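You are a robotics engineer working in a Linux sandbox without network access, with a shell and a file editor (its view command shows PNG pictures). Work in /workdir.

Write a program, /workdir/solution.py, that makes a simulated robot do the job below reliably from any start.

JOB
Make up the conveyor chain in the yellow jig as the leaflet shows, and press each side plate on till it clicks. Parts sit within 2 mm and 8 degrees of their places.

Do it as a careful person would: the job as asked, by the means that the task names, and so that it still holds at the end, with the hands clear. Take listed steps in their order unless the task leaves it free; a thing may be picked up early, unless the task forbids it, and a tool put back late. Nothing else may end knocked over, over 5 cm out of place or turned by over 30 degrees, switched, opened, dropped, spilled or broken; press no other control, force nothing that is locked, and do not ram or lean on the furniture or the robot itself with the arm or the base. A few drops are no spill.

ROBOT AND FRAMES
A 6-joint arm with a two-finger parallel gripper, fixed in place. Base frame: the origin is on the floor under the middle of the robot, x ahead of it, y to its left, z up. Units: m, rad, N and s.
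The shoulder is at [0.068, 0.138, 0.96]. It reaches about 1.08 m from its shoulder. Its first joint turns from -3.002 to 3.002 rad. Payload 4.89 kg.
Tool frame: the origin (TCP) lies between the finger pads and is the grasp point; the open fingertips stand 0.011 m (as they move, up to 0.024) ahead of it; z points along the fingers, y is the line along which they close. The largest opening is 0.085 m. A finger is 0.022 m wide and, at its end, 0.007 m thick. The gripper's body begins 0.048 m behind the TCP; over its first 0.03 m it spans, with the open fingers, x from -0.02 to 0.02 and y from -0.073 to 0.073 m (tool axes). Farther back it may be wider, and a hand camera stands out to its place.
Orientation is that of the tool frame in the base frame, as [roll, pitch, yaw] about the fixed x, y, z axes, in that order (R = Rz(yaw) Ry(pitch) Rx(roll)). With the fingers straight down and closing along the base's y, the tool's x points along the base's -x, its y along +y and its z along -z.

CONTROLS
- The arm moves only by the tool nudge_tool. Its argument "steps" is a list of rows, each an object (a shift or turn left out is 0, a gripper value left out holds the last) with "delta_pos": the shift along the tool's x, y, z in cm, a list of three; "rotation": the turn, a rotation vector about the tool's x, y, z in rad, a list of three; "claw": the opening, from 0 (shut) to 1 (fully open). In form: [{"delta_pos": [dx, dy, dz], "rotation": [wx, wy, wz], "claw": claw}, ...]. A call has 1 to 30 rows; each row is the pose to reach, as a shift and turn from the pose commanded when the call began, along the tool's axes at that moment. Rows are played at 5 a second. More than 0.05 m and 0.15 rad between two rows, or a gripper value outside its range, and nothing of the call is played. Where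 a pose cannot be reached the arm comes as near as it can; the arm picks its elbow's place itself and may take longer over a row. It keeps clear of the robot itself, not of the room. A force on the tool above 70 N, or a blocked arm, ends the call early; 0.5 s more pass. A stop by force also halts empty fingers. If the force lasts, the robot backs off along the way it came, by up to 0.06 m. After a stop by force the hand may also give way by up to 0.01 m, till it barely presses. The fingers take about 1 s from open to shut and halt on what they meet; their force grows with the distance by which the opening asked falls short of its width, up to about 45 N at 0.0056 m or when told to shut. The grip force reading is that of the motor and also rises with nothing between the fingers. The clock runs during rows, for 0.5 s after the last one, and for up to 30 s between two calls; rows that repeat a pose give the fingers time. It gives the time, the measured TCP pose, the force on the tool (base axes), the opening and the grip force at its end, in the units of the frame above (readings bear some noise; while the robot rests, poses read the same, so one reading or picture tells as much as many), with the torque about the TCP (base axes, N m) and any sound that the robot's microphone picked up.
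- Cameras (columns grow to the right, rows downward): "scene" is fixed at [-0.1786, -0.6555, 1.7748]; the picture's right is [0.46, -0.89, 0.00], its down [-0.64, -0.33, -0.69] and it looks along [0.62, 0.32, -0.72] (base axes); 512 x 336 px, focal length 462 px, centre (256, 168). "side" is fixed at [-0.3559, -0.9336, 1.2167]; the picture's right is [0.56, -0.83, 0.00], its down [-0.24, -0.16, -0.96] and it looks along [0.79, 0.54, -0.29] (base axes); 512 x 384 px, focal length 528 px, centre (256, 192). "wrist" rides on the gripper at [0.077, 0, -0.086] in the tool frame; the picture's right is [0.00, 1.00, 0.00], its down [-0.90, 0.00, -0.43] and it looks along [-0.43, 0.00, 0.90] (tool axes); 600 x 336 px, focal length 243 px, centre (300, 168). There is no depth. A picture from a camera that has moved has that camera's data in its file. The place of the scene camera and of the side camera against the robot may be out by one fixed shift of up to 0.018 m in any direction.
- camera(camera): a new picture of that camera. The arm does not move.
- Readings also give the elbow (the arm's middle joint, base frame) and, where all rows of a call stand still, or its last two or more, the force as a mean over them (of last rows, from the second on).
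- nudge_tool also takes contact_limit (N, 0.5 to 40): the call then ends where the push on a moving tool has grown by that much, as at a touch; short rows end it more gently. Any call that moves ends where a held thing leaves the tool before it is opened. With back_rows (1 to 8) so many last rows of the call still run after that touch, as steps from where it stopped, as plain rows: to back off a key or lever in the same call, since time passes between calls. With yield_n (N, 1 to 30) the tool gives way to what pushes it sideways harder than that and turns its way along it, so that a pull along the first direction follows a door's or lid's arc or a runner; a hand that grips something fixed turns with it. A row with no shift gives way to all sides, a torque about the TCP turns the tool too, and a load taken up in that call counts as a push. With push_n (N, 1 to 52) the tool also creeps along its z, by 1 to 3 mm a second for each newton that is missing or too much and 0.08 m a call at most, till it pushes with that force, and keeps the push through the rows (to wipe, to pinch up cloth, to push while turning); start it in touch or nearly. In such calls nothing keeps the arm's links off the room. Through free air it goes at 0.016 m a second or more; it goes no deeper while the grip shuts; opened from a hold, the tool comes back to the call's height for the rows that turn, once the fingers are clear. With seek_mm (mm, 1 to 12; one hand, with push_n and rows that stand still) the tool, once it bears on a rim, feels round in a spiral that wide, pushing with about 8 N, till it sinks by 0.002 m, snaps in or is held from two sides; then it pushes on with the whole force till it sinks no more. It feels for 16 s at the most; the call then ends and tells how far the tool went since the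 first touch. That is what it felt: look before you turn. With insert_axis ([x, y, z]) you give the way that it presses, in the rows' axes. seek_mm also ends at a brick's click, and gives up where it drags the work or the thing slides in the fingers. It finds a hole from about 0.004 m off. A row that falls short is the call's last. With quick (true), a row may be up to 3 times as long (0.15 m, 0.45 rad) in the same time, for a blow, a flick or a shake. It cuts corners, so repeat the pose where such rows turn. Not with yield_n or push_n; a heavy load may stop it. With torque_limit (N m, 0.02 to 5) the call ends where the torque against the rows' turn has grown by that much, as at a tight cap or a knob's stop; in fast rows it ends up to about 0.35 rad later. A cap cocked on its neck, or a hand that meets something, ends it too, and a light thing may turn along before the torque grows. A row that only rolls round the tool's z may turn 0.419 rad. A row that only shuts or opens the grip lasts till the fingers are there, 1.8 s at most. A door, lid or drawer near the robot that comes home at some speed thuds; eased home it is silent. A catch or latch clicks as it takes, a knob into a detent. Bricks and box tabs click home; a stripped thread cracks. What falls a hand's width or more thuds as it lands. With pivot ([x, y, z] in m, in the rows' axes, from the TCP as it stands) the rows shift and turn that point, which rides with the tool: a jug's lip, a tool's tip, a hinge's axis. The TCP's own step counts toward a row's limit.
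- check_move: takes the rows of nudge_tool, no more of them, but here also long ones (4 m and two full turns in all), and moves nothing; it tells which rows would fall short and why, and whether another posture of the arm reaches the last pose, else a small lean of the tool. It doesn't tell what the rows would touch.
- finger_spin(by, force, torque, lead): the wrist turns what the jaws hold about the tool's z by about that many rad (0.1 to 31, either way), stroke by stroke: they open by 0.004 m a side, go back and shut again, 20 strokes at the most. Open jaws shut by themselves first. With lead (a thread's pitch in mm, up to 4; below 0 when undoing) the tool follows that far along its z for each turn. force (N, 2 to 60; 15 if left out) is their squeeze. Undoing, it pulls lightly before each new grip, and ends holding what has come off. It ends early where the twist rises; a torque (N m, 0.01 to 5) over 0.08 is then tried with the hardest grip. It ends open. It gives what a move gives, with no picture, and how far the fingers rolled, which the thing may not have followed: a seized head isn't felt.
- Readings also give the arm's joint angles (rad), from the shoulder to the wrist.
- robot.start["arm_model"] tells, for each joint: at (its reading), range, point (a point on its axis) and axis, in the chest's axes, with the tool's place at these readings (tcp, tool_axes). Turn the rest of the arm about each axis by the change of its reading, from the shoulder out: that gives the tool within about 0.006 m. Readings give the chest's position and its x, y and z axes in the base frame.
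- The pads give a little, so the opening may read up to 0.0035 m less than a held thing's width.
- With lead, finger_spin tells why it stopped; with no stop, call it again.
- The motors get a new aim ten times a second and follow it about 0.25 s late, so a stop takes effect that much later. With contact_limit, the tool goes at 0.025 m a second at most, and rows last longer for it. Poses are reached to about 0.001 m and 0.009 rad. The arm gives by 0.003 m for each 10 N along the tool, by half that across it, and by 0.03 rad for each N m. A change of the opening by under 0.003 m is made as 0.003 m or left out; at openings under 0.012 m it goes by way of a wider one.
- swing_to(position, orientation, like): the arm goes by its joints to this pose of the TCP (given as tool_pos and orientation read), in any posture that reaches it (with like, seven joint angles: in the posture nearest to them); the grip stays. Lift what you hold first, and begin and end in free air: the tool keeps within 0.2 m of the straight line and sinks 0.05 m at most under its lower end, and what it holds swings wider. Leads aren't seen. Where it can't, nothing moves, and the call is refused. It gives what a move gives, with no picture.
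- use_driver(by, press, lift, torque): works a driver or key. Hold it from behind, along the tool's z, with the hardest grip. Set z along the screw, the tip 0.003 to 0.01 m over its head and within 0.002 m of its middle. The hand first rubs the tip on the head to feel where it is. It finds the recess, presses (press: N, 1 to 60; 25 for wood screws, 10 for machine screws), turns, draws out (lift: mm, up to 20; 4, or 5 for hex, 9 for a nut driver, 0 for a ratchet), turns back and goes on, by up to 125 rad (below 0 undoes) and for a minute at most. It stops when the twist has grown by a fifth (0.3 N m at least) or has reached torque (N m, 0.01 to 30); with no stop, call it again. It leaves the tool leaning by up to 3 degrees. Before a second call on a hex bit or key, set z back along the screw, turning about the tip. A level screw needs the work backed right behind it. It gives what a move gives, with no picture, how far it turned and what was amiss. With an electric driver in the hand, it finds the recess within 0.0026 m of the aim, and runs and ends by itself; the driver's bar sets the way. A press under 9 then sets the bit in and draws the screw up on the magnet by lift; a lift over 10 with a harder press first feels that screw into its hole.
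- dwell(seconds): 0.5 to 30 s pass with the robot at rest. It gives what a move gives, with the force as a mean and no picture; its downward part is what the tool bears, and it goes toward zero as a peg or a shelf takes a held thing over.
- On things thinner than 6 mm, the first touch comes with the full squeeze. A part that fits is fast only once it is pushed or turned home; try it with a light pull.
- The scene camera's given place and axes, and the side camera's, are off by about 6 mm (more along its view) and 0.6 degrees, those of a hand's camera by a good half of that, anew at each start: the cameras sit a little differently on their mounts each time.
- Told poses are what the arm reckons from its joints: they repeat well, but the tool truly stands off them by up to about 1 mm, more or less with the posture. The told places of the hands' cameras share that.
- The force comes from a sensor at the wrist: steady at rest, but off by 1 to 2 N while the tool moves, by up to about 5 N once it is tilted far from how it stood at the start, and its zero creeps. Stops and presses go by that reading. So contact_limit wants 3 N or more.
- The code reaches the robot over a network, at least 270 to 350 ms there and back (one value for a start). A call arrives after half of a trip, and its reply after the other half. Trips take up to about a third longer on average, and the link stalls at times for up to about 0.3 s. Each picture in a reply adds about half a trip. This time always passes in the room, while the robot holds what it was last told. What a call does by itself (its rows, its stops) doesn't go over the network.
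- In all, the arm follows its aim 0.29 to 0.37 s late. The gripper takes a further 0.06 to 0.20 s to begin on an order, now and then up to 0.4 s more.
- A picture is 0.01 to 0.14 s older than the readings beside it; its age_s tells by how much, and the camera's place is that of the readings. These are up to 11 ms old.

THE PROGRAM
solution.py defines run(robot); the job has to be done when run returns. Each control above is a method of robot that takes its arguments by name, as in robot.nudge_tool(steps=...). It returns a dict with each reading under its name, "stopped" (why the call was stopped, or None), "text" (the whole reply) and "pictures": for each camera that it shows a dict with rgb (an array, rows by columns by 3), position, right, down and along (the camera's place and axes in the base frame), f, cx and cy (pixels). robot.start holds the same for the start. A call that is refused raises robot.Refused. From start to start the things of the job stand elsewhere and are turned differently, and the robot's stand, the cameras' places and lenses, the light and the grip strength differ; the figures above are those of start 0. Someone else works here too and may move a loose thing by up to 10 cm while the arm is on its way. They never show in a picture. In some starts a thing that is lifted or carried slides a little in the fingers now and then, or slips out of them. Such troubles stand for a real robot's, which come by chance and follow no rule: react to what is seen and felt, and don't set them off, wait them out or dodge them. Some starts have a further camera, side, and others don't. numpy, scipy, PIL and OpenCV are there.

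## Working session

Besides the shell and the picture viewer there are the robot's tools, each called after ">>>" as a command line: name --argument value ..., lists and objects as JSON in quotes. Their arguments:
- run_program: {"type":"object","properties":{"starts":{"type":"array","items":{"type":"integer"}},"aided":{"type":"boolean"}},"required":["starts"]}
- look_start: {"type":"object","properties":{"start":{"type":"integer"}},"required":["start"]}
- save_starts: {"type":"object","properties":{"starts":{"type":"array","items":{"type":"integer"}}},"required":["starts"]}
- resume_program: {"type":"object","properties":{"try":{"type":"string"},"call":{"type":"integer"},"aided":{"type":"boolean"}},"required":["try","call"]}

Start 0 reads:
time_s: 0.0
tool_pos: [0.5499, 0.1039, 0.9824]
orientation: [-3.139, -0.002, 3.14]
contact_force: [0.0, 0.0, 0.0]
wrist_torque: [0.0, 0.0, 0.0]
opening: 0.0853
gripper_force: 0.0
joint angles: [-0.061, 0.059, 0.0, 1.932, 1.99, 1.573, -0.059]
elbow: [0.085, 0.005, 1.384]
chest position: [0.0, -0.0, 0.9599]
chest axes: [[1.0, 0.0, 0.0], [0.0, 1.0, 0.0], [0.0, 0.0, 1.0]]
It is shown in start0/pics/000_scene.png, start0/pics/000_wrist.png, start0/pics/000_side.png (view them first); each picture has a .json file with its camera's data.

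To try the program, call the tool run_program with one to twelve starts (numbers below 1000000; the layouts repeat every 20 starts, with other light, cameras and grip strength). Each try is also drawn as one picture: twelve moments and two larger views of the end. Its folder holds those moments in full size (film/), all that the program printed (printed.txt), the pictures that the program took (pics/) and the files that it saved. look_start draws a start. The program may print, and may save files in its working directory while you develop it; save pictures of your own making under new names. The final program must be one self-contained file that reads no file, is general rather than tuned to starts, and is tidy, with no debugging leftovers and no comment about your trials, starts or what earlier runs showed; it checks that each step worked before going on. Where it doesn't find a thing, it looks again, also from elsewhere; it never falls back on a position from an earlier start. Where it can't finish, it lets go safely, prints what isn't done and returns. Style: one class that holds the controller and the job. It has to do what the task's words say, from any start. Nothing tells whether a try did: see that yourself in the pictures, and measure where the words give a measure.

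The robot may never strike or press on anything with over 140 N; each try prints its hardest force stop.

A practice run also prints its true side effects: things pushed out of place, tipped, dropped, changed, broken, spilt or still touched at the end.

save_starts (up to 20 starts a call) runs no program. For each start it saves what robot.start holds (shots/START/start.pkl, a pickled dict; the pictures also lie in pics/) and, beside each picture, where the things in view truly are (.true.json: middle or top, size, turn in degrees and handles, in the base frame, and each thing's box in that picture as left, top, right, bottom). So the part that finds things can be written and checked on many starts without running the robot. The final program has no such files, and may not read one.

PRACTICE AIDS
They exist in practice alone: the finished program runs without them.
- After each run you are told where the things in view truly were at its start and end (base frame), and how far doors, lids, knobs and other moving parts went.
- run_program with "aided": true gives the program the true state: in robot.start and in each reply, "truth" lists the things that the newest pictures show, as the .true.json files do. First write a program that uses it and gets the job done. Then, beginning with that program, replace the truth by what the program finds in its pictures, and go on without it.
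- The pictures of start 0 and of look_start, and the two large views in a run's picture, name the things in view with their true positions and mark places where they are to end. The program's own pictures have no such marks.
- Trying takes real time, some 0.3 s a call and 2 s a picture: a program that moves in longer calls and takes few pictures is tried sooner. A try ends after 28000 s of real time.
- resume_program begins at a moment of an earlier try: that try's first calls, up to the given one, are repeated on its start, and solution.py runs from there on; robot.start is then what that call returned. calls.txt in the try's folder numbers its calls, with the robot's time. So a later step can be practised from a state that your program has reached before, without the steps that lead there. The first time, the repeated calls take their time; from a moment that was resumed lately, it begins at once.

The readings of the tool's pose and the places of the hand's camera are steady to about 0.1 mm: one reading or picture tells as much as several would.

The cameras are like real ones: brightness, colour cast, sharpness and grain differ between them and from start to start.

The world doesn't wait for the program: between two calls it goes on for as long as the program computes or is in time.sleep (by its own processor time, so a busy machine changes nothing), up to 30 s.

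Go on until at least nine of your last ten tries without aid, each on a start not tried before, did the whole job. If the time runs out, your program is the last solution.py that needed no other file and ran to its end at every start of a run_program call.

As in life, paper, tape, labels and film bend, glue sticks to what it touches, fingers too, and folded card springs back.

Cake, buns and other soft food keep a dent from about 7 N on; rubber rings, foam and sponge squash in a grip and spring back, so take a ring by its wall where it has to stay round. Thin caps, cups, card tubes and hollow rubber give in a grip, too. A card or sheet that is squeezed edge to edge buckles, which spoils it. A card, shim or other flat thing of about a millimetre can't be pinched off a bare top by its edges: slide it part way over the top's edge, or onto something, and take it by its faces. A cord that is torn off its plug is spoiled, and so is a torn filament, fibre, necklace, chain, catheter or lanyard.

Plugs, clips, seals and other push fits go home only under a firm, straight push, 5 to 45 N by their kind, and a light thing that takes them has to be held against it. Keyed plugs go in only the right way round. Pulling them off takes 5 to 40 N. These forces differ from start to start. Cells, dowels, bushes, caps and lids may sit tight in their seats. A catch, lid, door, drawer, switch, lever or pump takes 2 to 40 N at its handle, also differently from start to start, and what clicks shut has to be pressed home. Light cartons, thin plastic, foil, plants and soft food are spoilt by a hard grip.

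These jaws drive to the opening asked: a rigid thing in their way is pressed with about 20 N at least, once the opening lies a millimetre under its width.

```bash
cd /workdir; ls -laR . | head -50; cat start0/pics/*.json
```

```text
.:
total 16
drwxr-xr-x  4 agent agent 4096 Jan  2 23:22 .
drwxr-xr-x 22 root  root  4096 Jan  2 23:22 ..
drwxr-xr-x  2 agent agent 4096 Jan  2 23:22 pics
drwxr-xr-x  3 agent agent 4096 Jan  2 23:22 start0

./pics:
total 8
drwxr-xr-x 2 agent agent 4096 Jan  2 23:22 .
drwxr-xr-x 4 agent agent 4096 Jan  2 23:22 ..

./start0:
total 12
drwxr-xr-x 3 agent agent 4096 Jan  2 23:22 .
drwxr-xr-x 4 agent agent 4096 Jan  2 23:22 ..
drwxr-xr-x 2 agent agent 4096 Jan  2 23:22 pics

./start0/pics:
total 876
drwxr-xr-x 2 agent agent   4096 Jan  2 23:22 .
drwxr-xr-x 3 agent agent   4096 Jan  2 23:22 ..
-rw-r--r-- 1 agent agent    200 Jan  1  1970 000_scene.json
-rw-r--r-- 1 agent agent 308908 Jan  1  1970 000_scene.png
-rw-r--r-- 1 agent agent    198 Jan  1  1970 000_side.json
-rw-r--r-- 1 agent agent 270800 Jan  1  1970 000_side.png
-rw-r--r-- 1 agent agent    196 Jan  1  1970 000_wrist.json
-rw-r--r-- 1 agent agent 289413 Jan  1  1970 000_wrist.png
{"position": [-0.1786, -0.6555, 1.7748], "right": [0.4551, -0.8905, 0.0], "down": [-0.6409, -0.3275, -0.6942], "along": [0.6182, 0.3159, -0.7198], "f": 461.6, "cx": 256.0, "cy": 168.0, "age_s": 0.022}{"position": [-0.3559, -0.9336, 1.2167], "right": [0.561, -0.8278, 0.0], "down": [-0.2431, -0.1647, -0.9559], "along": [0.7913, 0.5362, -0.2936], "f": 527.5, "cx": 256.0, "cy": 192.0, "age_s": 0.04}{"position": [0.4738, 0.1046, 1.0689], "right": [0.0004, 1.0, -0.0019], "down": [0.9024, 0.0004, 0.4308], "along": [0.4308, -0.0018, -0.9024], "f": 243.3, "cx": 300.0, "cy": 168.0, "age_s": 0.018}
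```

View /workdir/start0/pics/000_scene.png

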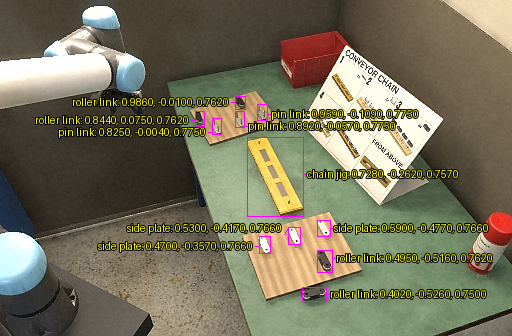

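View /workdir/start0/pics/000_wrist.png

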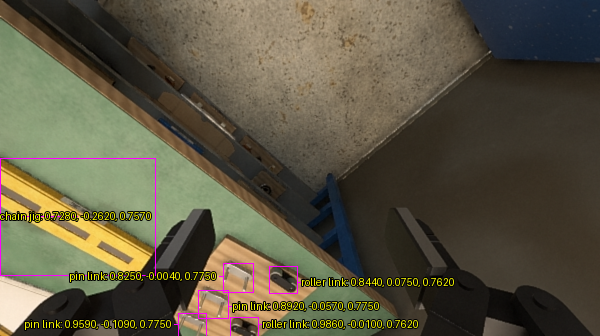

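View /workdir/start0/pics/000_side.png

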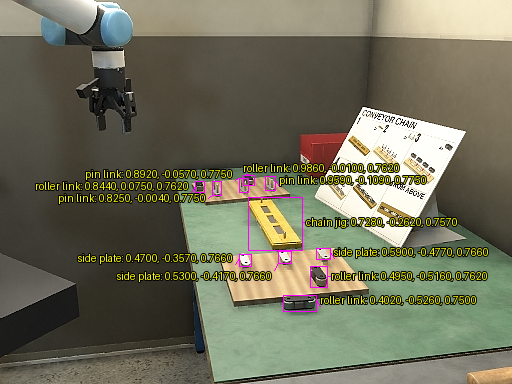

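>>> save_starts --starts '[0,1,2,3,4,5,6,7,8,9,10,11,12,13,14,15,16,17,18,19]'

```text
shots/0: start.pkl, pics/000_scene.true.json, pics/000_wrist.true.json, pics/000_side.true.json
shots/1: start.pkl, pics/000_scene.true.json, pics/000_wrist.true.json, pics/000_side.true.json
shots/2: start.pkl, pics/000_scene.true.json, pics/000_wrist.true.json, pics/000_side.true.json
shots/3: start.pkl, pics/000_scene.true.json, pics/000_wrist.true.json, pics/000_side.true.json
shots/4: start.pkl, pics/000_scene.true.json, pics/000_wrist.true.json, pics/000_side.true.json
shots/5: start.pkl, pics/000_scene.true.json, pics/000_wrist.true.json, pics/000_side.true.json
shots/6: start.pkl, pics/000_scene.true.json, pics/000_wrist.true.json, pics/000_side.true.json
shots/7: start.pkl, pics/000_scene.true.json, pics/000_wrist.true.json, pics/000_side.true.json
shots/8: start.pkl, pics/000_scene.true.json, pics/000_wrist.true.json, pics/000_side.true.json
shots/9: start.pkl, pics/000_scene.true.json, pics/000_wrist.true.json, pics/000_side.true.json
shots/10: start.pkl, pics/000_scene.true.json, pics/000_wrist.true.json, pics/000_side.true.json
shots/11: start.pkl, pics/000_scene.true.json, pics/000_wrist.true.json, pics/000_side.true.json
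shots/12: start.pkl, pics/000_scene.true.json, pics/000_wrist.true.json, pics/000_side.true.json
shots/13: start.pkl, pics/000_scene.true.json, pics/000_wrist.true.json, pics/000_side.true.json
shots/14: start.pkl, pics/000_scene.true.json, pics/000_wrist.true.json, pics/000_side.true.json
shots/15: start.pkl, pics/000_scene.true.json, pics/000_wrist.true.json, pics/000_side.true.json
shots/16: start.pkl, pics/000_scene.true.json, pics/000_wrist.true.json, pics/000_side.true.json
shots/17: start.pkl, pics/000_scene.true.json, pics/000_wrist.true.json, pics/000_side.true.json
shots/18: start.pkl, pics/000_scene.true.json, pics/000_wrist.true.json, pics/000_side.true.json
shots/19: start.pkl, pics/000_scene.true.json, pics/000_wrist.true.json, pics/000_side.true.json
```

>>> look_start --start 1

```text
time_s: 0.0
tool_pos: [0.5595, 0.0315, 1.0654]
orientation: [-3.141, 0.0, -3.141]
contact_force: [0.0, 0.0, 0.0]
wrist_torque: [0.0, 0.0, 0.0]
opening: 0.0851
gripper_force: 0.0
joint angles: [-0.208, -0.005, 0.0, 1.775, 1.77, 1.571, -0.208]
elbow: [0.0589, 0.007, 1.385]
chest position: [-0.0001, 0.0002, 0.9601]
chest axes: [[1.0, 0.0, 0.0], [0.0, 1.0, 0.0], [0.0, 0.0, 1.0]]
pictures: runs/002_start1/pics/000_scene.png, runs/002_start1/pics/000_wrist.png, runs/002_start1/pics/000_side.png
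```

```bash
cd /workdir; ls -R shots/0; cat shots/0/pics/000_scene.true.json; python -c "
import pickle
d=pickle.load(open('shots/0/start.pkl','rb'))
for k,v in d.items():
    if k!='pictures': print(k,v)
print({k:{a:(b if a!='rgb' else b.shape) for a,b in v.items()} for k,v in d['pictures'].items()})
"; nproc; free -g; python -V; pip list 2>/dev/null
```

```text
shots/0:
pics
start.pkl

shots/0/pics:
000_scene.json
000_scene.png
000_scene.true.json
000_side.json
000_side.png
000_side.true.json
000_wrist.json
000_wrist.png
000_wrist.true.json
{"time_s": 0.0, "things": [{"name": "chain jig", "centre": [0.728, -0.262, 0.757], "size": [0.32, 0.07, 0.034], "yaw": -135.0, "tilt": 0, "foot_top_z": [0.74, 0.774], "box": [247, 137, 303, 216]}, {"name": "pin link", "centre": [0.825, -0.004, 0.775], "size": [0.056, 0.018, 0.031], "yaw": -128.0, "tilt": 0, "foot_top_z": [0.76, 0.791], "box": [212, 118, 221, 134]}, {"name": "pin link", "centre": [0.892, -0.057, 0.775], "size": [0.056, 0.018, 0.031], "yaw": -128.0, "tilt": 0, "foot_top_z": [0.76, 0.791], "box": [235, 111, 244, 127]}, {"name": "pin link", "centre": [0.959, -0.109, 0.775], "size": [0.056, 0.018, 0.031], "yaw": -128.0, "tilt": 0, "foot_top_z": [0.76, 0.791], "box": [257, 104, 267, 120]}, {"name": "roller link", "centre": [0.844, 0.075, 0.762], "size": [0.06, 0.022, 0.019], "yaw": -135.0, "tilt": 0, "foot_top_z": [0.752, 0.771], "box": [195, 111, 204, 126]}, {"name": "roller link", "centre": [0.986, -0.01, 0.762], "size": [0.06, 0.022, 0.019], "yaw": -128.0, "tilt": 0, "foot_top_z": [0.752, 0.771], "box": [235, 96, 245, 109]}, {"name": "roller link", "centre": [0.402, -0.526, 0.75], "size": [0.06, 0.022, 0.019], "yaw": -49.0, "tilt": 0, "foot_top_z": [0.74, 0.759], "box": [302, 287, 326, 301]}, {"name": "roller link",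 "centre": [0.495, -0.516, 0.762], "size": [0.06, 0.022, 0.019], "yaw": -135.0, "tilt": 0, "foot_top_z": [0.752, 0.771], "box": [317, 250, 332, 272]}, {"name": "side plate", "centre": [0.47, -0.357, 0.766], "size": [0.056, 0.018, 0.003], "yaw": -135.0, "tilt": 0, "foot_top_z": [0.764, 0.767], "box": [259, 236, 270, 253]}, {"name": "side plate", "centre": [0.53, -0.417, 0.766], "size": [0.056, 0.018, 0.003], "yaw": -135.0, "tilt": 0, "foot_top_z": [0.764, 0.767], "box": [288, 227, 300, 244]}, {"name": "side plate", "centre": [0.59, -0.477, 0.766], "size": [0.056, 0.018, 0.003], "yaw": -135.0, "tilt": 0, "foot_top_z": [0.764, 0.767], "box": [317, 220, 330, 236]}]}stopped None
text time_s: 0.0
tool_pos: [0.5499, 0.1039, 0.9824]
orientation: [-3.139, -0.002, 3.14]
contact_force: [0.0, 0.0, 0.0]
wrist_torque: [0.0, 0.0, 0.0]
opening: 0.0853
gripper_force: 0.0
joint angles: [-0.061, 0.059, 0.0, 1.932, 1.99, 1.573, -0.059]
elbow: [0.085, 0.005, 1.384]
chest position: [0.0, -0.0, 0.9599]
chest axes: [[1.0, 0.0, 0.0], [0.0, 1.0, 0.0], [0.0, 0.0, 1.0]]
time_s 0.0
tool_pos [0.5499, 0.1039, 0.9824]
orientation [-3.139, -0.002, 3.14]
contact_force [0.0, 0.0, 0.0]
wrist_torque [0.0, 0.0, 0.0]
opening 0.0853
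gripper_force 0.0
joint angles [-0.061, 0.059, 0.0, 1.932, 1.99, 1.573, -0.059]
elbow [0.085, 0.005, 1.384]
chest position [0.0, -0.0, 0.9599]
chest axes [[1.0, 0.0, 0.0], [0.0, 1.0, 0.0], [0.0, 0.0, 1.0]]
arm_model {'at': [-0.06109, 0.05864, 0.0, 1.93208, 1.98985, 1.57254, -0.05917], 'range': [[-2.96706, 2.96706], [-1.65806, 1.95477], [0.0, 0.0], [0.03491, 2.86234], [-1.15192, 4.76475], [-2.96706, 2.96706], [-3.05433, 3.05433]], 'point': [[0.06, 0.0, 0.0], [0.0684, 0.1377, 0.0], [0.0684, 0.1377, 0.0], [0.0853, 0.0055, 0.4243], [0.4426, -0.0164, 0.2644], [0.4503, 0.1104, 0.2644], [0.55, 0.1041, 0.1643]], 'axis': [[0.0, 0.0, 1.0], [0.061, 0.9981, 0.0], [0.0, 0.0, 0.0], [0.061, 0.9981, 0.0], [-0.061, -0.9981, 0.0], [-0.9981, 0.061, 0.001], [-0.0011, -0.0017, -1.0]], 'slides': [False, False, False, False, False, False, False], 'tcp': [0.5499, 0.1039, 0.0223], 'tool_axes': [[-1.0, 0.0019, 0.0011], [0.0019, 1.0, -0.0017], [-0.0011, -0.0017, -1.0]]}
{'scene': {'position': array([-0.1786, -0.6555,  1.7748]), 'right': array([ 0.4551, -0.8905,  0.    ]), 'down': array([-0.6409, -0.3275, -0.6942]), 'along': array([ 0.6182,  0.3159, -0.7198]), 'f': 461.6, 'cx': 256.0, 'cy': 168.0, 'age_s': 0.022, 'rgb': (336, 512, 3)}, 'wrist': {'position': array([0.4738, 0.1046, 1.0689]), 'right': array([ 4.0e-04,  1.0e+00, -1.9e-03]), 'down': array([9.024e-01, 4.000e-04, 4.308e-01]), 'along': array([ 0.4308, -0.0018, -0.9024]), 'f': 243.3, 'cx': 300.0, 'cy': 168.0, 'age_s': 0.018, 'rgb': (336, 600, 3)}, 'side': {'position': array([-0.3559, -0.9336,  1.2167]), 'right': array([ 0.561 , -0.8278,  0.    ]), 'down': array([-0.2431, -0.1647, -0.9559]), 'along': array([ 0.7913,  0.5362, -0.2936]), 'f': 527.5, 'cx': 256.0, 'cy': 192.0, 'age_s': 0.04, 'rgb': (384, 512, 3)}}
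2
               total        used        free      shared  buff/cache   available
Mem:               3           0           3           0           0           3
Swap:              0           0           0
Python 3.13.15
```

View /workdir/runs/002_start1/pics/000_scene.png

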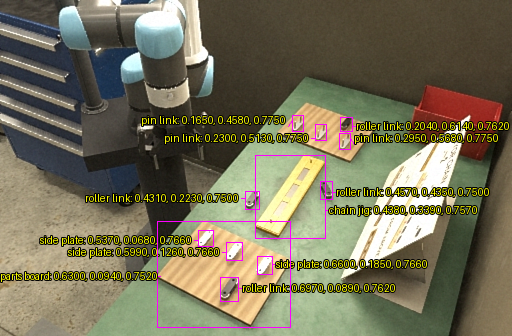

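```bash
cd /workdir; mkdir -p dev; cat > dev/mont.py <<'E'
import pickle,json,numpy as np,cv2
from PIL import Image
ims=[]
for s in range(20):
    d=pickle.load(open(f'shots/{s}/start.pkl','rb'))
    im=d['pictures']['scene']['rgb'].copy()
    print(s,{k:(v['rgb'].shape,v['f']) for k,v in d['pictures'].items()},d['tool_pos'],d['chest position'], d['pictures']['scene']['position'])
    im=cv2.resize(im,(512,336))
    cv2.putText(im,str(s),(5,25),0,1,(255,0,0),2)
    ims.append(im)
    seen={}
    for c in d['pictures']:
        for t in json.load(open(f'shots/{s}/pics/000_{c}.true.json'))['things']:
            seen.setdefault((t['name'],tuple(t['centre'])),[t,[]])[1].append(c[:2])
    if s<6:
      for k,(t,c) in sorted(seen.items()): print('   ',t['name'],t['centre'],t['size'],t['yaw'],t['tilt'],t['foot_top_z'],c,{k:v for k,v in t.items() if k not in('name','centre','size','yaw','tilt','foot_top_z','box')})
for k in range(0,20,6):
    a=ims[k:k+6]; a+= [a[0]*0]*(6-len(a))
    Image.fromarray(np.vstack([np.hstack(a[:3]),np.hstack(a[3:])])).save(f'dev/m{k}.png')
E
python dev/mont.py; python -c "import cv2,scipy,numpy;print(cv2.__version__,scipy.__version__,numpy.__version__)"
```

```text
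0 {'scene': ((336, 512, 3), 461.6), 'wrist': ((336, 600, 3), 243.3), 'side': ((384, 512, 3), 527.5)} [0.5499, 0.1039, 0.9824] [0.0, -0.0, 0.9599] [-0.1786 -0.6555  1.7748]
    chain jig [0.728, -0.262, 0.757] [0.32, 0.07, 0.034] -135.0 0 [0.74, 0.774] ['sc', 'wr', 'si'] {}
    pin link [0.825, -0.004, 0.775] [0.056, 0.018, 0.031] -128.0 0 [0.76, 0.791] ['sc', 'wr', 'si'] {}
    pin link [0.892, -0.057, 0.775] [0.056, 0.018, 0.031] -128.0 0 [0.76, 0.791] ['sc', 'wr', 'si'] {}
    pin link [0.959, -0.109, 0.775] [0.056, 0.018, 0.031] -128.0 0 [0.76, 0.791] ['sc', 'wr', 'si'] {}
    roller link [0.402, -0.526, 0.75] [0.06, 0.022, 0.019] -49.0 0 [0.74, 0.759] ['sc', 'wr', 'si'] {}
    roller link [0.495, -0.516, 0.762] [0.06, 0.022, 0.019] -135.0 0 [0.752, 0.771] ['sc', 'wr', 'si'] {}
    roller link [0.844, 0.075, 0.762] [0.06, 0.022, 0.019] -135.0 0 [0.752, 0.771] ['sc', 'wr', 'si'] {}
    roller link [0.986, -0.01, 0.762] [0.06, 0.022, 0.019] -128.0 0 [0.752, 0.771] ['sc', 'wr', 'si'] {}
    side plate [0.47, -0.357, 0.766] [0.056, 0.018, 0.003] -135.0 0 [0.764, 0.767] ['sc', 'wr', 'si'] {}
    side plate [0.53, -0.417, 0.766] [0.056, 0.018, 0.003] -135.0 0 [0.764, 0.767] ['sc', 'wr', 'si'] {}
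    side plate [0.59, -0.477, 0.766] [0.056, 0.018, 0.003] -135.0 0 [0.764, 0.767] ['sc', 'wr', 'si'] {}
1 {'scene': ((336, 512, 3), 461.6), 'wrist': ((336, 600, 3), 243.3), 'side': ((384, 512, 3), 527.5)} [0.5595, 0.0315, 1.0654] [-0.0001, 0.0002, 0.9601] [ 1.2806 -0.0226  1.6805]
    chain jig [0.438, 0.339, 0.757] [0.32, 0.07, 0.034] -45.0 0 [0.74, 0.774] ['sc', 'wr', 'si'] {}
    parts board [0.63, 0.094, 0.752] [0.2, 0.26, 0.024] -46.0 0 [0.74, 0.764] ['sc', 'wr', 'si'] {}
    pin link [0.165, 0.458, 0.775] [0.056, 0.018, 0.031] -50.0 0 [0.76, 0.791] ['sc', 'wr', 'si'] {}
    pin link [0.23, 0.513, 0.775] [0.056, 0.018, 0.031] -50.0 0 [0.76, 0.791] ['sc', 'wr', 'si'] {}
    pin link [0.295, 0.568, 0.775] [0.056, 0.018, 0.031] -50.0 0 [0.76, 0.791] ['sc', 'wr', 'si'] {}
    roller link [0.204, 0.614, 0.762] [0.06, 0.022, 0.019] -50.0 0 [0.752, 0.771] ['sc', 'wr', 'si'] {}
    roller link [0.431, 0.223, 0.75] [0.06, 0.022, 0.019] -43.0 0 [0.74, 0.759] ['sc', 'wr', 'si'] {}
    roller link [0.457, 0.435, 0.75] [0.06, 0.022, 0.019] 178.0 0 [0.74, 0.759] ['sc', 'wr', 'si'] {}
    roller link [0.697, 0.089, 0.762] [0.06, 0.022, 0.019] -46.0 0 [0.752, 0.771] ['sc', 'wr', 'si'] {}
    side plate [0.537, 0.068, 0.766] [0.056, 0.018, 0.003] -46.0 0 [0.764, 0.767] ['sc', 'wr', 'si'] {}
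    side plate [0.599, 0.126, 0.766] [0.056, 0.018, 0.003] -46.0 0 [0.764, 0.767] ['sc', 'wr', 'si'] {}
    side plate [0.66, 0.185, 0.766] [0.056, 0.018, 0.003] -46.0 0 [0.764, 0.767] ['sc', 'wr', 'si'] {}
2 {'scene': ((336, 512, 3), 461.6), 'wrist': ((336, 600, 3), 243.3), 'side': ((384, 512, 3), 527.5)} [0.5299, 0.1827, 1.002] [0.0002, -0.0001, 0.96] [-0.1927  0.3533  1.5402]
    chain jig [0.474, 0.516, 0.757] [0.32, 0.07, 0.034] -45.0 0 [0.74, 0.774] ['sc', 'wr', 'si'] {}
    parts board [0.656, 0.283, 0.752] [0.2, 0.26, 0.024] -53.0 0 [0.74, 0.764] ['sc', 'wr', 'si'] {}
    pin link [0.227, 0.618, 0.775] [0.056, 0.018, 0.031] -40.0 0 [0.76, 0.791] ['sc', 'wr', 'si'] {}
    pin link [0.281, 0.683, 0.775] [0.056, 0.018, 0.031] -40.0 0 [0.76, 0.791] ['sc', 'wr', 'si'] {}
    pin link [0.335, 0.749, 0.775] [0.056, 0.018, 0.031] -40.0 0 [0.76, 0.791] ['sc', 'wr', 'si'] {}
    roller link [0.237, 0.778, 0.762] [0.06, 0.022, 0.019] -40.0 0 [0.752, 0.771] ['sc', 'wr', 'si'] {}
    roller link [0.309, 0.477, 0.75] [0.06, 0.022, 0.019] 169.0 0 [0.74, 0.759] ['sc', 'wr', 'si'] {}
    roller link [0.722, 0.27, 0.762] [0.06, 0.022, 0.019] -53.0 0 [0.752, 0.771] ['sc', 'wr', 'si'] {}
    roller link [0.761, 0.207, 0.75] [0.06, 0.022, 0.019] -116.0 0 [0.74, 0.759] ['sc', 'wr', 'si'] {}
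    side plate [0.561, 0.268, 0.766] [0.056, 0.018, 0.003] -53.0 0 [0.764, 0.767] ['sc', 'wr', 'si'] {}
    side plate [0.629, 0.319, 0.766] [0.056, 0.018, 0.003] -53.0 0 [0.764, 0.767] ['sc', 'wr', 'si'] {}
    side plate [0.697, 0.37, 0.766] [0.056, 0.018, 0.003] -53.0 0 [0.764, 0.767] ['sc', 'wr', 'si'] {}
3 {'scene': ((336, 512, 3), 459.6), 'wrist': ((336, 600, 3), 243.3), 'side': ((384, 512, 3), 527.5)} [0.5509, 0.0494, 1.0388] [-0.0001, 0.0, 0.9602] [-0.2293  0.4891  1.5635]
    chain jig [0.474, 0.587, 0.757] [0.32, 0.07, 0.034] -45.0 0 [0.74, 0.774] ['sc', 'wr', 'si'] {}
    parts board [0.652, 0.324, 0.752] [0.2, 0.26, 0.024] -44.0 0 [0.74, 0.764] ['sc', 'wr', 'si'] {}
    pin link [0.22, 0.686, 0.775] [0.056, 0.018, 0.031] -38.0 0 [0.76, 0.791] ['sc', 'wr', 'si'] {}
    pin link [0.273, 0.753, 0.775] [0.056, 0.018, 0.031] -38.0 0 [0.76, 0.791] ['sc', 'wr', 'si'] {}
    pin link [0.326, 0.819, 0.775] [0.056, 0.018, 0.031] -38.0 0 [0.76, 0.791] ['sc', 'wr', 'si'] {}
    roller link [0.226, 0.847, 0.762] [0.06, 0.022, 0.019] -38.0 0 [0.752, 0.771] ['sc', 'wr', 'si'] {}
    roller link [0.31, 0.545, 0.75] [0.06, 0.022, 0.019] 41.0 0 [0.74, 0.759] ['sc', 'wr', 'si'] {}
    roller link [0.382, 0.433, 0.75] [0.06, 0.022, 0.019] -94.0 0 [0.74, 0.759] ['sc', 'wr', 'si'] {}
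    roller link [0.72, 0.322, 0.762] [0.06, 0.022, 0.019] -44.0 0 [0.752, 0.771] ['sc', 'wr', 'si'] {}
    side plate [0.561, 0.295, 0.766] [0.056, 0.018, 0.003] -44.0 0 [0.764, 0.767] ['sc', 'wr', 'si'] {}
    side plate [0.62, 0.356, 0.766] [0.056, 0.018, 0.003] -44.0 0 [0.764, 0.767] ['sc', 'wr', 'si'] {}
    side plate [0.679, 0.417, 0.766] [0.056, 0.018, 0.003] -44.0 0 [0.764, 0.767] ['sc', 'wr', 'si'] {}
4 {'scene': ((336, 512, 3), 420.8), 'wrist': ((336, 600, 3), 243.3), 'side': ((384, 512, 3), 527.5)} [0.1478, 0.4658, 1.0403] [0.0, -0.0002, 0.9599] [ 0.7726 -0.3768  1.3456]
    chain jig [0.509, 0.339, 0.757] [0.32, 0.07, 0.034] -45.0 0 [0.74, 0.774] ['sc', 'wr', 'si'] {}
    parts board [0.279, 0.551, 0.75] [0.2, 0.26, 0.02] -48.0 0 [0.74, 0.76] ['sc', 'wr', 'si'] {}
    pin link [0.247, 0.46, 0.775] [0.056, 0.018, 0.031] -48.0 0 [0.76, 0.791] ['sc', 'wr', 'si'] {}
    pin link [0.309, 0.518, 0.775] [0.056, 0.018, 0.031] -48.0 0 [0.76, 0.791] ['sc', 'wr', 'si'] {}
    pin link [0.372, 0.575, 0.775] [0.056, 0.018, 0.031] -48.0 0 [0.76, 0.791] ['sc', 'wr', 'si'] {}
    roller link [0.278, 0.618, 0.762] [0.06, 0.022, 0.019] -48.0 0 [0.752, 0.771] ['sc', 'wr', 'si'] {}
    roller link [0.382, 0.331, 0.75] [0.06, 0.022, 0.019] -14.0 0 [0.74, 0.759] ['sc', 'wr', 'si'] {}
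    roller link [0.77, 0.116, 0.762] [0.06, 0.022, 0.019] -42.0 0 [0.752, 0.771] ['sc', 'wr', 'si'] {}
    roller link [0.84, 0.195, 0.756] [0.06, 0.022, 0.019] 27.0 15 [0.739, 0.774] ['sc', 'wr', 'si'] {}
    side plate [0.612, 0.082, 0.766] [0.056, 0.018, 0.003] -42.0 0 [0.764, 0.767] ['sc', 'wr', 'si'] {}
    side plate [0.669, 0.145, 0.766] [0.056, 0.018, 0.003] -42.0 0 [0.764, 0.767] ['sc', 'wr', 'si'] {}
    side plate [0.726, 0.209, 0.766] [0.056, 0.018, 0.003] -42.0 0 [0.764, 0.767] ['sc', 'wr', 'si'] {}
5 {'scene': ((336, 512, 3), 438.1), 'wrist': ((336, 600, 3), 243.3), 'side': ((384, 512, 3), 527.5)} [0.5425, 0.2544, 1.0679] [-0.0001, -0.0002, 0.96] [-0.1084  0.4441  1.5979]
    chain jig [0.474, 0.445, 0.757] [0.32, 0.07, 0.034] -45.0 0 [0.74, 0.774] ['sc', 'wr', 'si'] {}
    parts board [0.653, 0.203, 0.752] [0.2, 0.26, 0.024] -45.0 0 [0.74, 0.764] ['sc', 'wr', 'si'] {}
    pin link [0.205, 0.561, 0.775] [0.056, 0.018, 0.031] -54.0 0 [0.76, 0.791] ['sc', 'wr', 'si'] {}
    pin link [0.273, 0.611, 0.775] [0.056, 0.018, 0.031] -54.0 0 [0.76, 0.791] ['sc', 'wr', 'si'] {}
    pin link [0.342, 0.661, 0.775] [0.056, 0.018, 0.031] -54.0 0 [0.76, 0.791] ['sc', 'wr', 'si'] {}
    roller link [0.254, 0.714, 0.762] [0.06, 0.022, 0.019] -54.0 0 [0.752, 0.771] ['sc', 'wr', 'si'] {}
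    roller link [0.472, 0.238, 0.75] [0.06, 0.022, 0.019] -57.0 0 [0.74, 0.759] ['sc', 'wr', 'si'] {}
    roller link [0.487, 0.548, 0.75] [0.06, 0.022, 0.019] -3.0 0 [0.74, 0.759] ['sc', 'wr', 'si'] {}
    roller link [0.72, 0.199, 0.762] [0.06, 0.022, 0.019] -45.0 0 [0.752, 0.771] ['sc', 'wr', 'si'] {}
    side plate [0.561, 0.175, 0.766] [0.056, 0.018, 0.003] -45.0 0 [0.764, 0.767] ['sc', 'wr', 'si'] {}
    side plate [0.621, 0.235, 0.766] [0.056, 0.018, 0.003] -45.0 0 [0.764, 0.767] ['sc', 'wr', 'si'] {}
    side plate [0.682, 0.295, 0.766] [0.056, 0.018, 0.003] -45.0 0 [0.764, 0.767] ['sc', 'wr', 'si'] {}
6 {'scene': ((336, 512, 3), 412.5), 'wrist': ((336, 600, 3), 243.3), 'side': ((384, 512, 3), 527.5)} [0.5547, 0.0777, 1.0354] [-0.0001, 0.0001, 0.9601] [-0.1376 -0.509   1.4462]
7 {'scene': ((336, 512, 3), 358.4), 'wrist': ((336, 600, 3), 243.3), 'side': ((384, 512, 3), 506.4)} [0.6122, 0.0234, 1.0822] [-0.0001, 0.0001, 0.9599] [0.4258 0.9425 1.5954]
8 {'scene': ((336, 512, 3), 397.6), 'wrist': ((336, 600, 3), 243.3), 'side': ((384, 512, 3), 513.1)} [0.5345, 0.168, 1.0031] [0.0001, 0.0001, 0.96] [-0.1245  0.4757  1.6252]
9 {'scene': ((336, 512, 3), 447.8), 'wrist': ((336, 600, 3), 243.3), 'side': ((384, 512, 3), 527.5)} [0.2771, 0.5314, 1.056] [-0.0001, -0.0, 0.9599] [ 0.5528 -0.4397  1.3574]
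10 {'scene': ((336, 512, 3), 369.7), 'wrist': ((336, 600, 3), 243.3), 'side': ((384, 512, 3), 527.5)} [-0.0162, 0.5602, 1.0631] [0.0001, 0.0, 0.96] [0.4587 0.0545 1.5284]
11 {'scene': ((336, 512, 3), 461.6), 'wrist': ((336, 600, 3), 243.3), 'side': ((384, 512, 3), 474.1)} [0.3912, 0.2436, 0.9977] [-0.0, -0.0001, 0.9601] [ 0.478  -0.981   1.7145]
12 {'scene': ((336, 512, 3), 406.6), 'wrist': ((336, 600, 3), 243.3), 'side': ((384, 512, 3), 527.5)} [0.3708, 0.3771, 0.9923] [0.0, 0.0, 0.9601] [ 0.4986 -0.2499  1.556 ]
13 {'scene': ((336, 512, 3), 441.9), 'wrist': ((336, 600, 3), 243.3), 'side': ((384, 512, 3), 527.5)} [0.5565, 0.0663, 1.0584] [0.0, 0.0001, 0.9601] [-0.2119  0.5117  1.5379]
14 {'scene': ((336, 512, 3), 356.1), 'wrist': ((336, 600, 3), 243.3), 'side': ((384, 512, 3), 527.5)} [0.156, 0.521, 1.0155] [0.0001, -0.0002, 0.96] [ 0.745  -0.0675  1.5313]
15 {'scene': ((336, 512, 3), 363.2), 'wrist': ((336, 600, 3), 243.3), 'side': ((384, 512, 3), 514.5)} [0.3982, 0.1957, 1.088] [-0.0001, -0.0, 0.9598] [-0.1925  0.3719  1.5476]
16 {'scene': ((336, 512, 3), 411.3), 'wrist': ((336, 600, 3), 243.3), 'side': ((384, 512, 3), 527.5)} [0.2791, -0.4367, 1.0628] [-0.0001, 0.0, 0.96] [0.5132 0.3321 1.4421]
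17 {'scene': ((336, 512, 3), 455.9), 'wrist': ((336, 600, 3), 243.3), 'side': ((384, 512, 3), 527.5)} [0.1357, 0.5075, 1.014] [-0.0001, -0.0001, 0.9602] [ 0.3923 -0.3335  1.4103]
18 {'scene': ((336, 512, 3), 461.6), 'wrist': ((336, 600, 3), 243.3), 'side': ((384, 512, 3), 527.5)} [0.3722, 0.4501, 1.0645] [-0.0, -0.0001, 0.9601] [ 0.6379 -0.5549  1.6141]
19 {'scene': ((336, 512, 3), 399.9), 'wrist': ((336, 600, 3), 243.3), 'side': ((384, 512, 3), 527.5)} [0.2334, 0.5872, 1.0879] [-0.0001, -0.0001, 0.96] [ 0.5126 -0.3256  1.3608]
4.12.0 1.16.1 2.3.5
```

View /workdir/dev/m0.png

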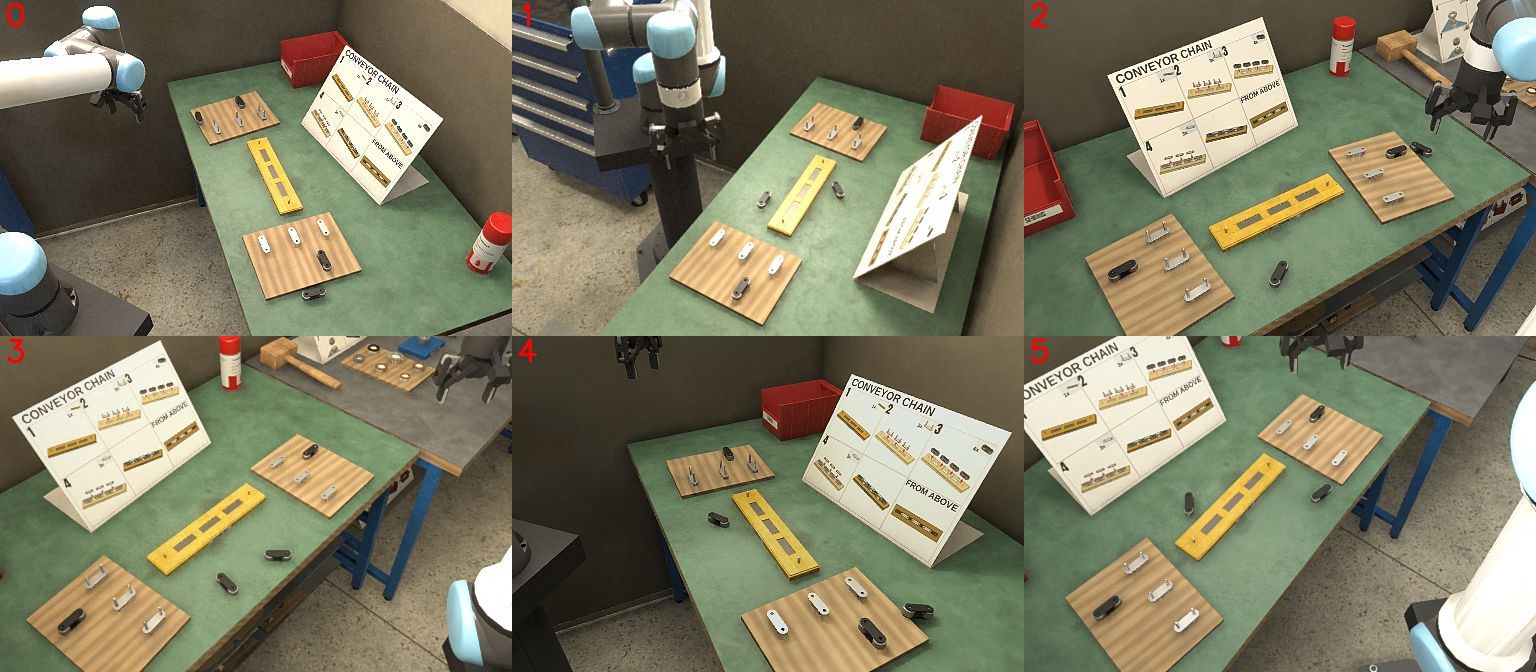

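View /workdir/dev/m6.png

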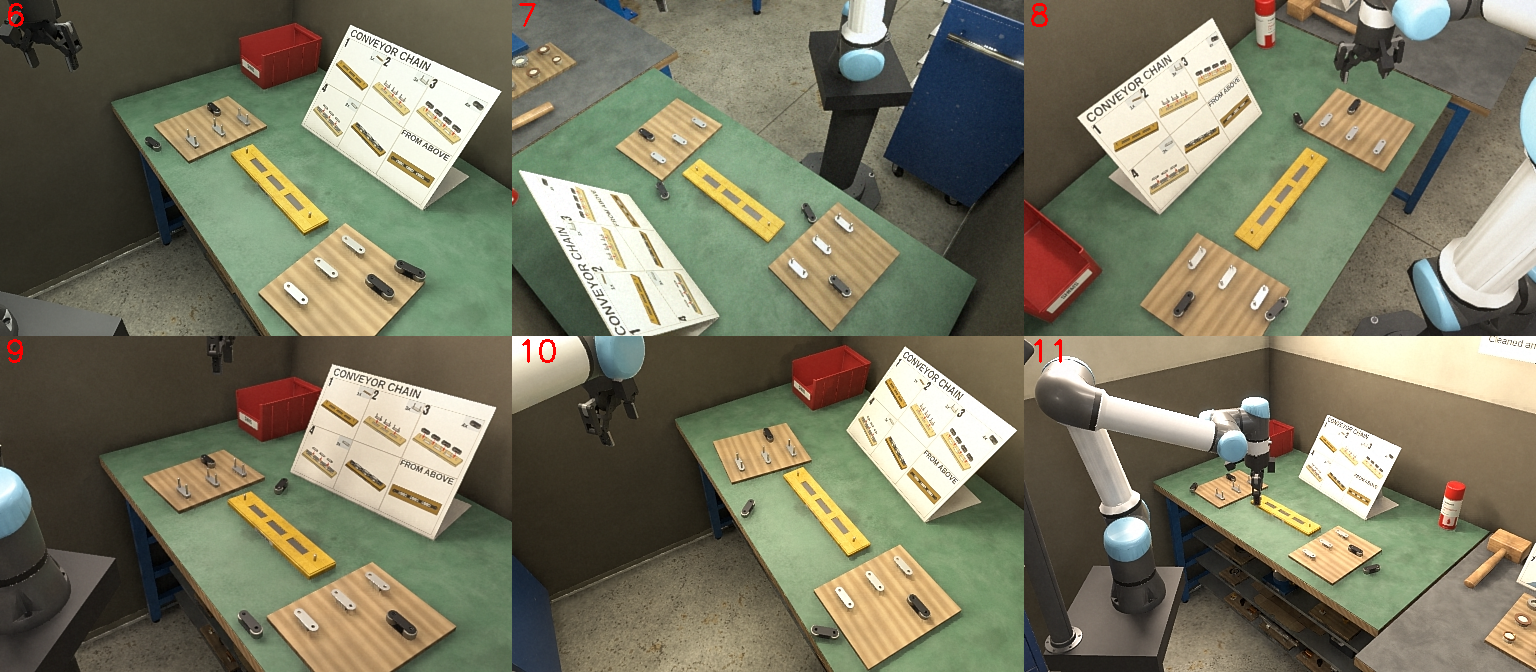

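View /workdir/dev/m12.png

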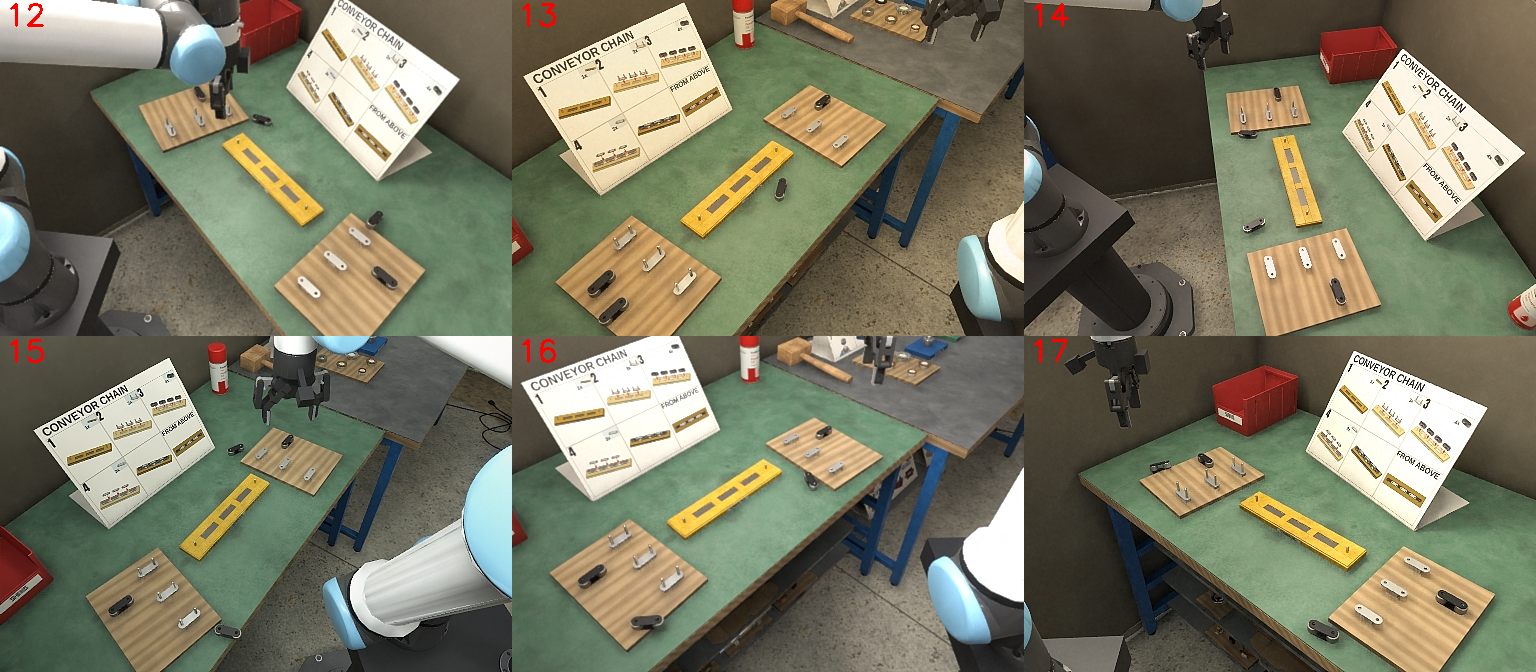

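```bash
cd /workdir; cat > dev/lay.py <<'E'
import pickle,json,numpy as np
def things(s):
    d=pickle.load(open(f'/workdir/shots/{s}/start.pkl','rb'))
    seen={}
    for c in d['pictures']:
        for t in json.load(open(f'/workdir/shots/{s}/pics/000_{c}.true.json'))['things']:
            seen.setdefault((t['name'],tuple(t['centre'])),[t,[]])[1].append(c[:2])
    return d,[dict(v[0],cams=v[1]) for k,v in sorted(seen.items())]
if __name__=='__main__':
  for s in range(20):
    d,T=things(s)
    j=T[0]; a=np.radians(j['yaw']); R=np.array([[np.cos(a),np.sin(a)],[-np.sin(a),np.cos(a)]])
    print(s,j['name'],j['centre'],j['size'],j['yaw'],j['cams'])
    o=''
    for t in T[1:]:
        p=R@(np.array(t['centre'][:2])-j['centre'][:2])*1000
        o+=f" {t['name'][:2]}({p[0]:.0f},{p[1]:.0f},{t['centre'][2]*1000-740:.0f},{(t['yaw']-j['yaw']+90)%180-90:.0f}{',T%d'%t['tilt'] if t['tilt'] else ''})"
    print(o)
E
python dev/lay.py
```

```text
0 chain jig [0.728, -0.262, 0.757] [0.32, 0.07, 0.034] -135.0 ['sc', 'wr', 'si']
 pi(-251,-114,35,7) pi(-261,-29,35,7) pi(-272,55,35,7) ro(417,-44,10,86) ro(344,15,22,0) ro(-320,-156,22,0) ro(-361,4,22,7) si(250,-115,26,0) si(250,-30,26,0) si(250,54,26,0)
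1 chain jig [0.438, 0.339, 0.757] [0.32, 0.07, 0.034] -45.0 ['sc', 'wr', 'si']
 pa(309,-37,12,-1) pi(-277,-109,35,-5) pi(-270,-24,35,-5) pi(-263,61,35,-5) ro(-360,29,22,-5) ro(77,-87,10,2) ro(-54,81,10,43) ro(360,6,22,-1) si(262,-122,26,-1) si(264,-37,26,-1) si(266,48,26,-1)
2 chain jig [0.474, 0.516, 0.757] [0.32, 0.07, 0.034] -45.0 ['sc', 'wr', 'si']
 pa(293,-36,12,-8) pi(-247,-103,35,5) pi(-255,-18,35,5) pi(-263,66,35,5) ro(-353,18,22,5) ro(-89,-144,10,34) ro(349,1,22,-8) ro(421,-16,10,-71) si(237,-114,26,-8) si(249,-30,26,-8) si(261,54,26,-8)
3 chain jig [0.474, 0.587, 0.757] [0.32, 0.07, 0.034] -45.0 ['sc', 'wr', 'si']
 pa(312,-60,12,1) pi(-250,-110,35,7) pi(-260,-25,35,7) pi(-269,59,35,7) ro(-359,8,22,7) ro(-86,-146,10,86) ro(44,-174,10,-49) ro(361,-13,22,1) si(268,-145,26,1) si(267,-60,26,1) si(265,25,26,1)
4 chain jig [0.509, 0.339, 0.757] [0.32, 0.07, 0.034] -45.0 ['sc', 'wr', 'si']
 pa(-313,-13,10,-3) pi(-271,-100,35,-3) pi(-268,-15,35,-3) pi(-264,70,35,-3) ro(-361,34,22,-3) ro(-84,-95,10,31) ro(342,27,22,3) ro(336,132,16,72,T15) si(255,-109,26,3) si(250,-24,26,3) si(245,62,26,3)
5 chain jig [0.474, 0.445, 0.757] [0.32, 0.07, 0.034] -45.0 ['sc', 'wr', 'si']
 pa(298,-45,12,0) pi(-272,-108,35,-9) pi(-260,-25,35,-9) pi(-246,59,35,-9) ro(-346,35,22,-9) ro(145,-148,10,-12) ro(-64,82,10,42) ro(348,-0,22,0) si(252,-129,26,0) si(252,-45,26,0) si(253,41,26,0)
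6 chain jig [0.587, -0.403, 0.757] [0.32, 0.07, 0.034] -135.0 ['sc', 'wr', 'si']
 pa(-303,-19,10,4) pi(-252,-100,35,4) pi(-259,-16,35,4) pi(-266,69,35,4) ro(346,1,22,9) ro(352,76,22,23) ro(-313,-191,10,14) ro(-357,22,22,4) si(273,-143,26,9) si(260,-59,26,9) si(246,25,26,9)
7 chain jig [0.474, 0.446, 0.757] [0.32, 0.07, 0.034] -45.0 ['sc', 'wr', 'si']
 pa(297,-38,12,4) pi(-278,-127,35,-6) pi(-269,-42,35,-6) pi(-260,42,35,-6) ro(-359,13,22,-6) ro(-188,-99,10,-26) ro(160,106,10,-17) ro(344,10,22,4) si(257,-126,26,4) si(252,-41,26,4) si(246,44,26,4)
8 chain jig [0.403, 0.375, 0.757] [0.32, 0.07, 0.034] -45.0 ['sc', 'wr', 'si']
 pa(313,-46,12,0) pi(-247,-107,35,4) pi(-252,-22,35,4) pi(-258,63,35,4) ro(-246,-151,22,-9) ro(-350,16,22,4) ro(229,106,16,51,T15) ro(363,-1,22,0) si(269,-132,26,0) si(269,-47,26,0) si(268,39,26,0)
9 chain jig [0.438, 0.339, 0.757] [0.32, 0.07, 0.034] -45.0 ['sc', 'wr', 'si']
 ch(-14,324,133,11) pa(-298,-28,10,4) pi(-247,-109,35,4) pi(-253,-24,35,4) pi(-259,61,35,4) ro(-351,14,22,4) ro(-146,119,10,-59) ro(194,-192,10,2) ro(345,16,22,0) si(250,-115,26,0) si(250,-29,26,0) si(250,56,26,0)
10 chain jig [0.403, 0.728, 0.757] [0.32, 0.07, 0.034] -45.0 ['sc', 'wr', 'si']
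 pi(-259,-129,35,-7) pi(-248,-45,35,-7) pi(-238,40,35,-7) ro(-337,13,22,-7) ro(-100,-182,10,-53) ro(290,-194,10,51) ro(345,16,22,0) si(250,-115,26,0) si(250,-30,26,0) si(250,56,26,0)
11 chain jig [0.474, 0.516, 0.757] [0.32, 0.07, 0.034] -45.0 ['sc', 'wr', 'si']
 pa(292,-42,12,-1) pi(-268,-105,35,-1) pi(-265,-21,35,-1) pi(-264,64,35,-1) ro(-399,-141,22,-56) ro(-359,27,22,-1) ro(343,2,22,-1) ro(433,-25,10,66) si(246,-126,26,-1) si(247,-41,26,-1) si(249,44,26,-1)
12 chain jig [0.474, 0.375, 0.757] [0.32, 0.07, 0.034] -45.0 ['sc', 'wr', 'si']
 ch(-19,330,133,-8) pa(-317,-26,10,-10) pi(-287,-117,35,-10) pi(-273,-34,35,-10) pi(-259,49,35,-10) ro(-359,26,22,-10) ro(-170,110,10,30) ro(252,105,17,-80,T15) ro(361,11,22,6) si(279,-128,26,6) si(272,-44,26,6) si(263,41,26,6)
13 chain jig [0.474, 0.516, 0.757] [0.32, 0.07, 0.034] -45.0 ['sc', 'wr', 'si']
 pa(305,-26,12,-3) pi(-260,-87,35,3) pi(-264,-3,35,3) pi(-269,83,35,3) ro(-382,-27,22,0) ro(-361,37,22,3) ro(49,-81,10,27) ro(358,16,22,-3) si(256,-109,26,-3) si(260,-24,26,-3) si(264,61,26,-3)
14 chain jig [0.438, 0.481, 0.757] [0.32, 0.07, 0.034] -45.0 ['sc', 'wr', 'si']
 pa(-310,-24,10,-2) pi(-268,-111,35,-2) pi(-265,-26,35,-2) pi(-262,59,35,-2) ro(-358,23,22,-2) ro(-197,-105,10,76) ro(134,-139,10,-72) ro(345,14,22,4) si(259,-122,26,4) si(253,-37,26,4) si(247,48,26,4)
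15 chain jig [0.438, 0.339, 0.757] [0.32, 0.07, 0.034] -45.0 ['sc', 'wr', 'si']
 pa(291,-30,12,2) pi(-290,-119,35,-12) pi(-272,-35,35,-12) pi(-254,47,35,-12) ro(-261,-203,10,-68) ro(-355,28,22,-12) ro(340,16,22,2) ro(223,139,10,-22) si(250,-117,26,2) si(247,-32,26,2) si(244,53,26,2)
16 chain jig [0.587, -0.403, 0.757] [0.32, 0.07, 0.034] -135.0 ['sc', 'wr', 'si']
 pa(311,-52,12,-4) pi(-252,-112,35,4) pi(-257,-27,35,4) pi(-263,58,35,4) ro(364,-11,22,-4) ro(185,-111,10,61) ro(-339,-155,22,-42) ro(-355,11,22,4) si(260,-134,26,-4) si(267,-49,26,-4) si(272,36,26,-4)
17 chain jig [0.474, 0.446, 0.757] [0.32, 0.07, 0.034] -45.0 ['sc', 'wr', 'si']
 pa(-319,-18,10,-6) pi(-284,-107,35,-6) pi(-274,-23,35,-6) pi(-265,63,35,-6) ro(-438,-64,17,41,T21) ro(-363,33,22,-6) ro(217,-187,10,11) ro(357,15,22,-1) si(261,-114,26,-1) si(262,-28,26,-1) si(262,56,26,-1)
18 chain jig [0.474, 0.446, 0.757] [0.32, 0.07, 0.034] -45.0 ['sc', 'wr', 'si']
 ch(-2,312,133,-9) pa(-301,-18,10,0) pi(-257,-104,35,0) pi(-256,-18,35,0) pi(-255,66,35,0) ro(-395,-130,22,-37) ro(-351,27,22,0) ro(163,88,10,42) ro(347,11,22,3) si(259,-123,26,3) si(255,-38,26,3) si(251,46,26,3)
19 chain jig [0.474, 0.445, 0.757] [0.32, 0.07, 0.034] -45.0 ['sc', 'wr', 'si']
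 pa(-296,-30,10,0) pi(-250,-115,35,0) pi(-250,-30,35,0) pi(-250,55,35,0) ro(-431,-43,10,-23) ro(-346,15,22,0) ro(69,83,10,-58) ro(350,26,22,17) si(298,-127,26,17) si(272,-45,26,17) si(247,36,26,17)
```

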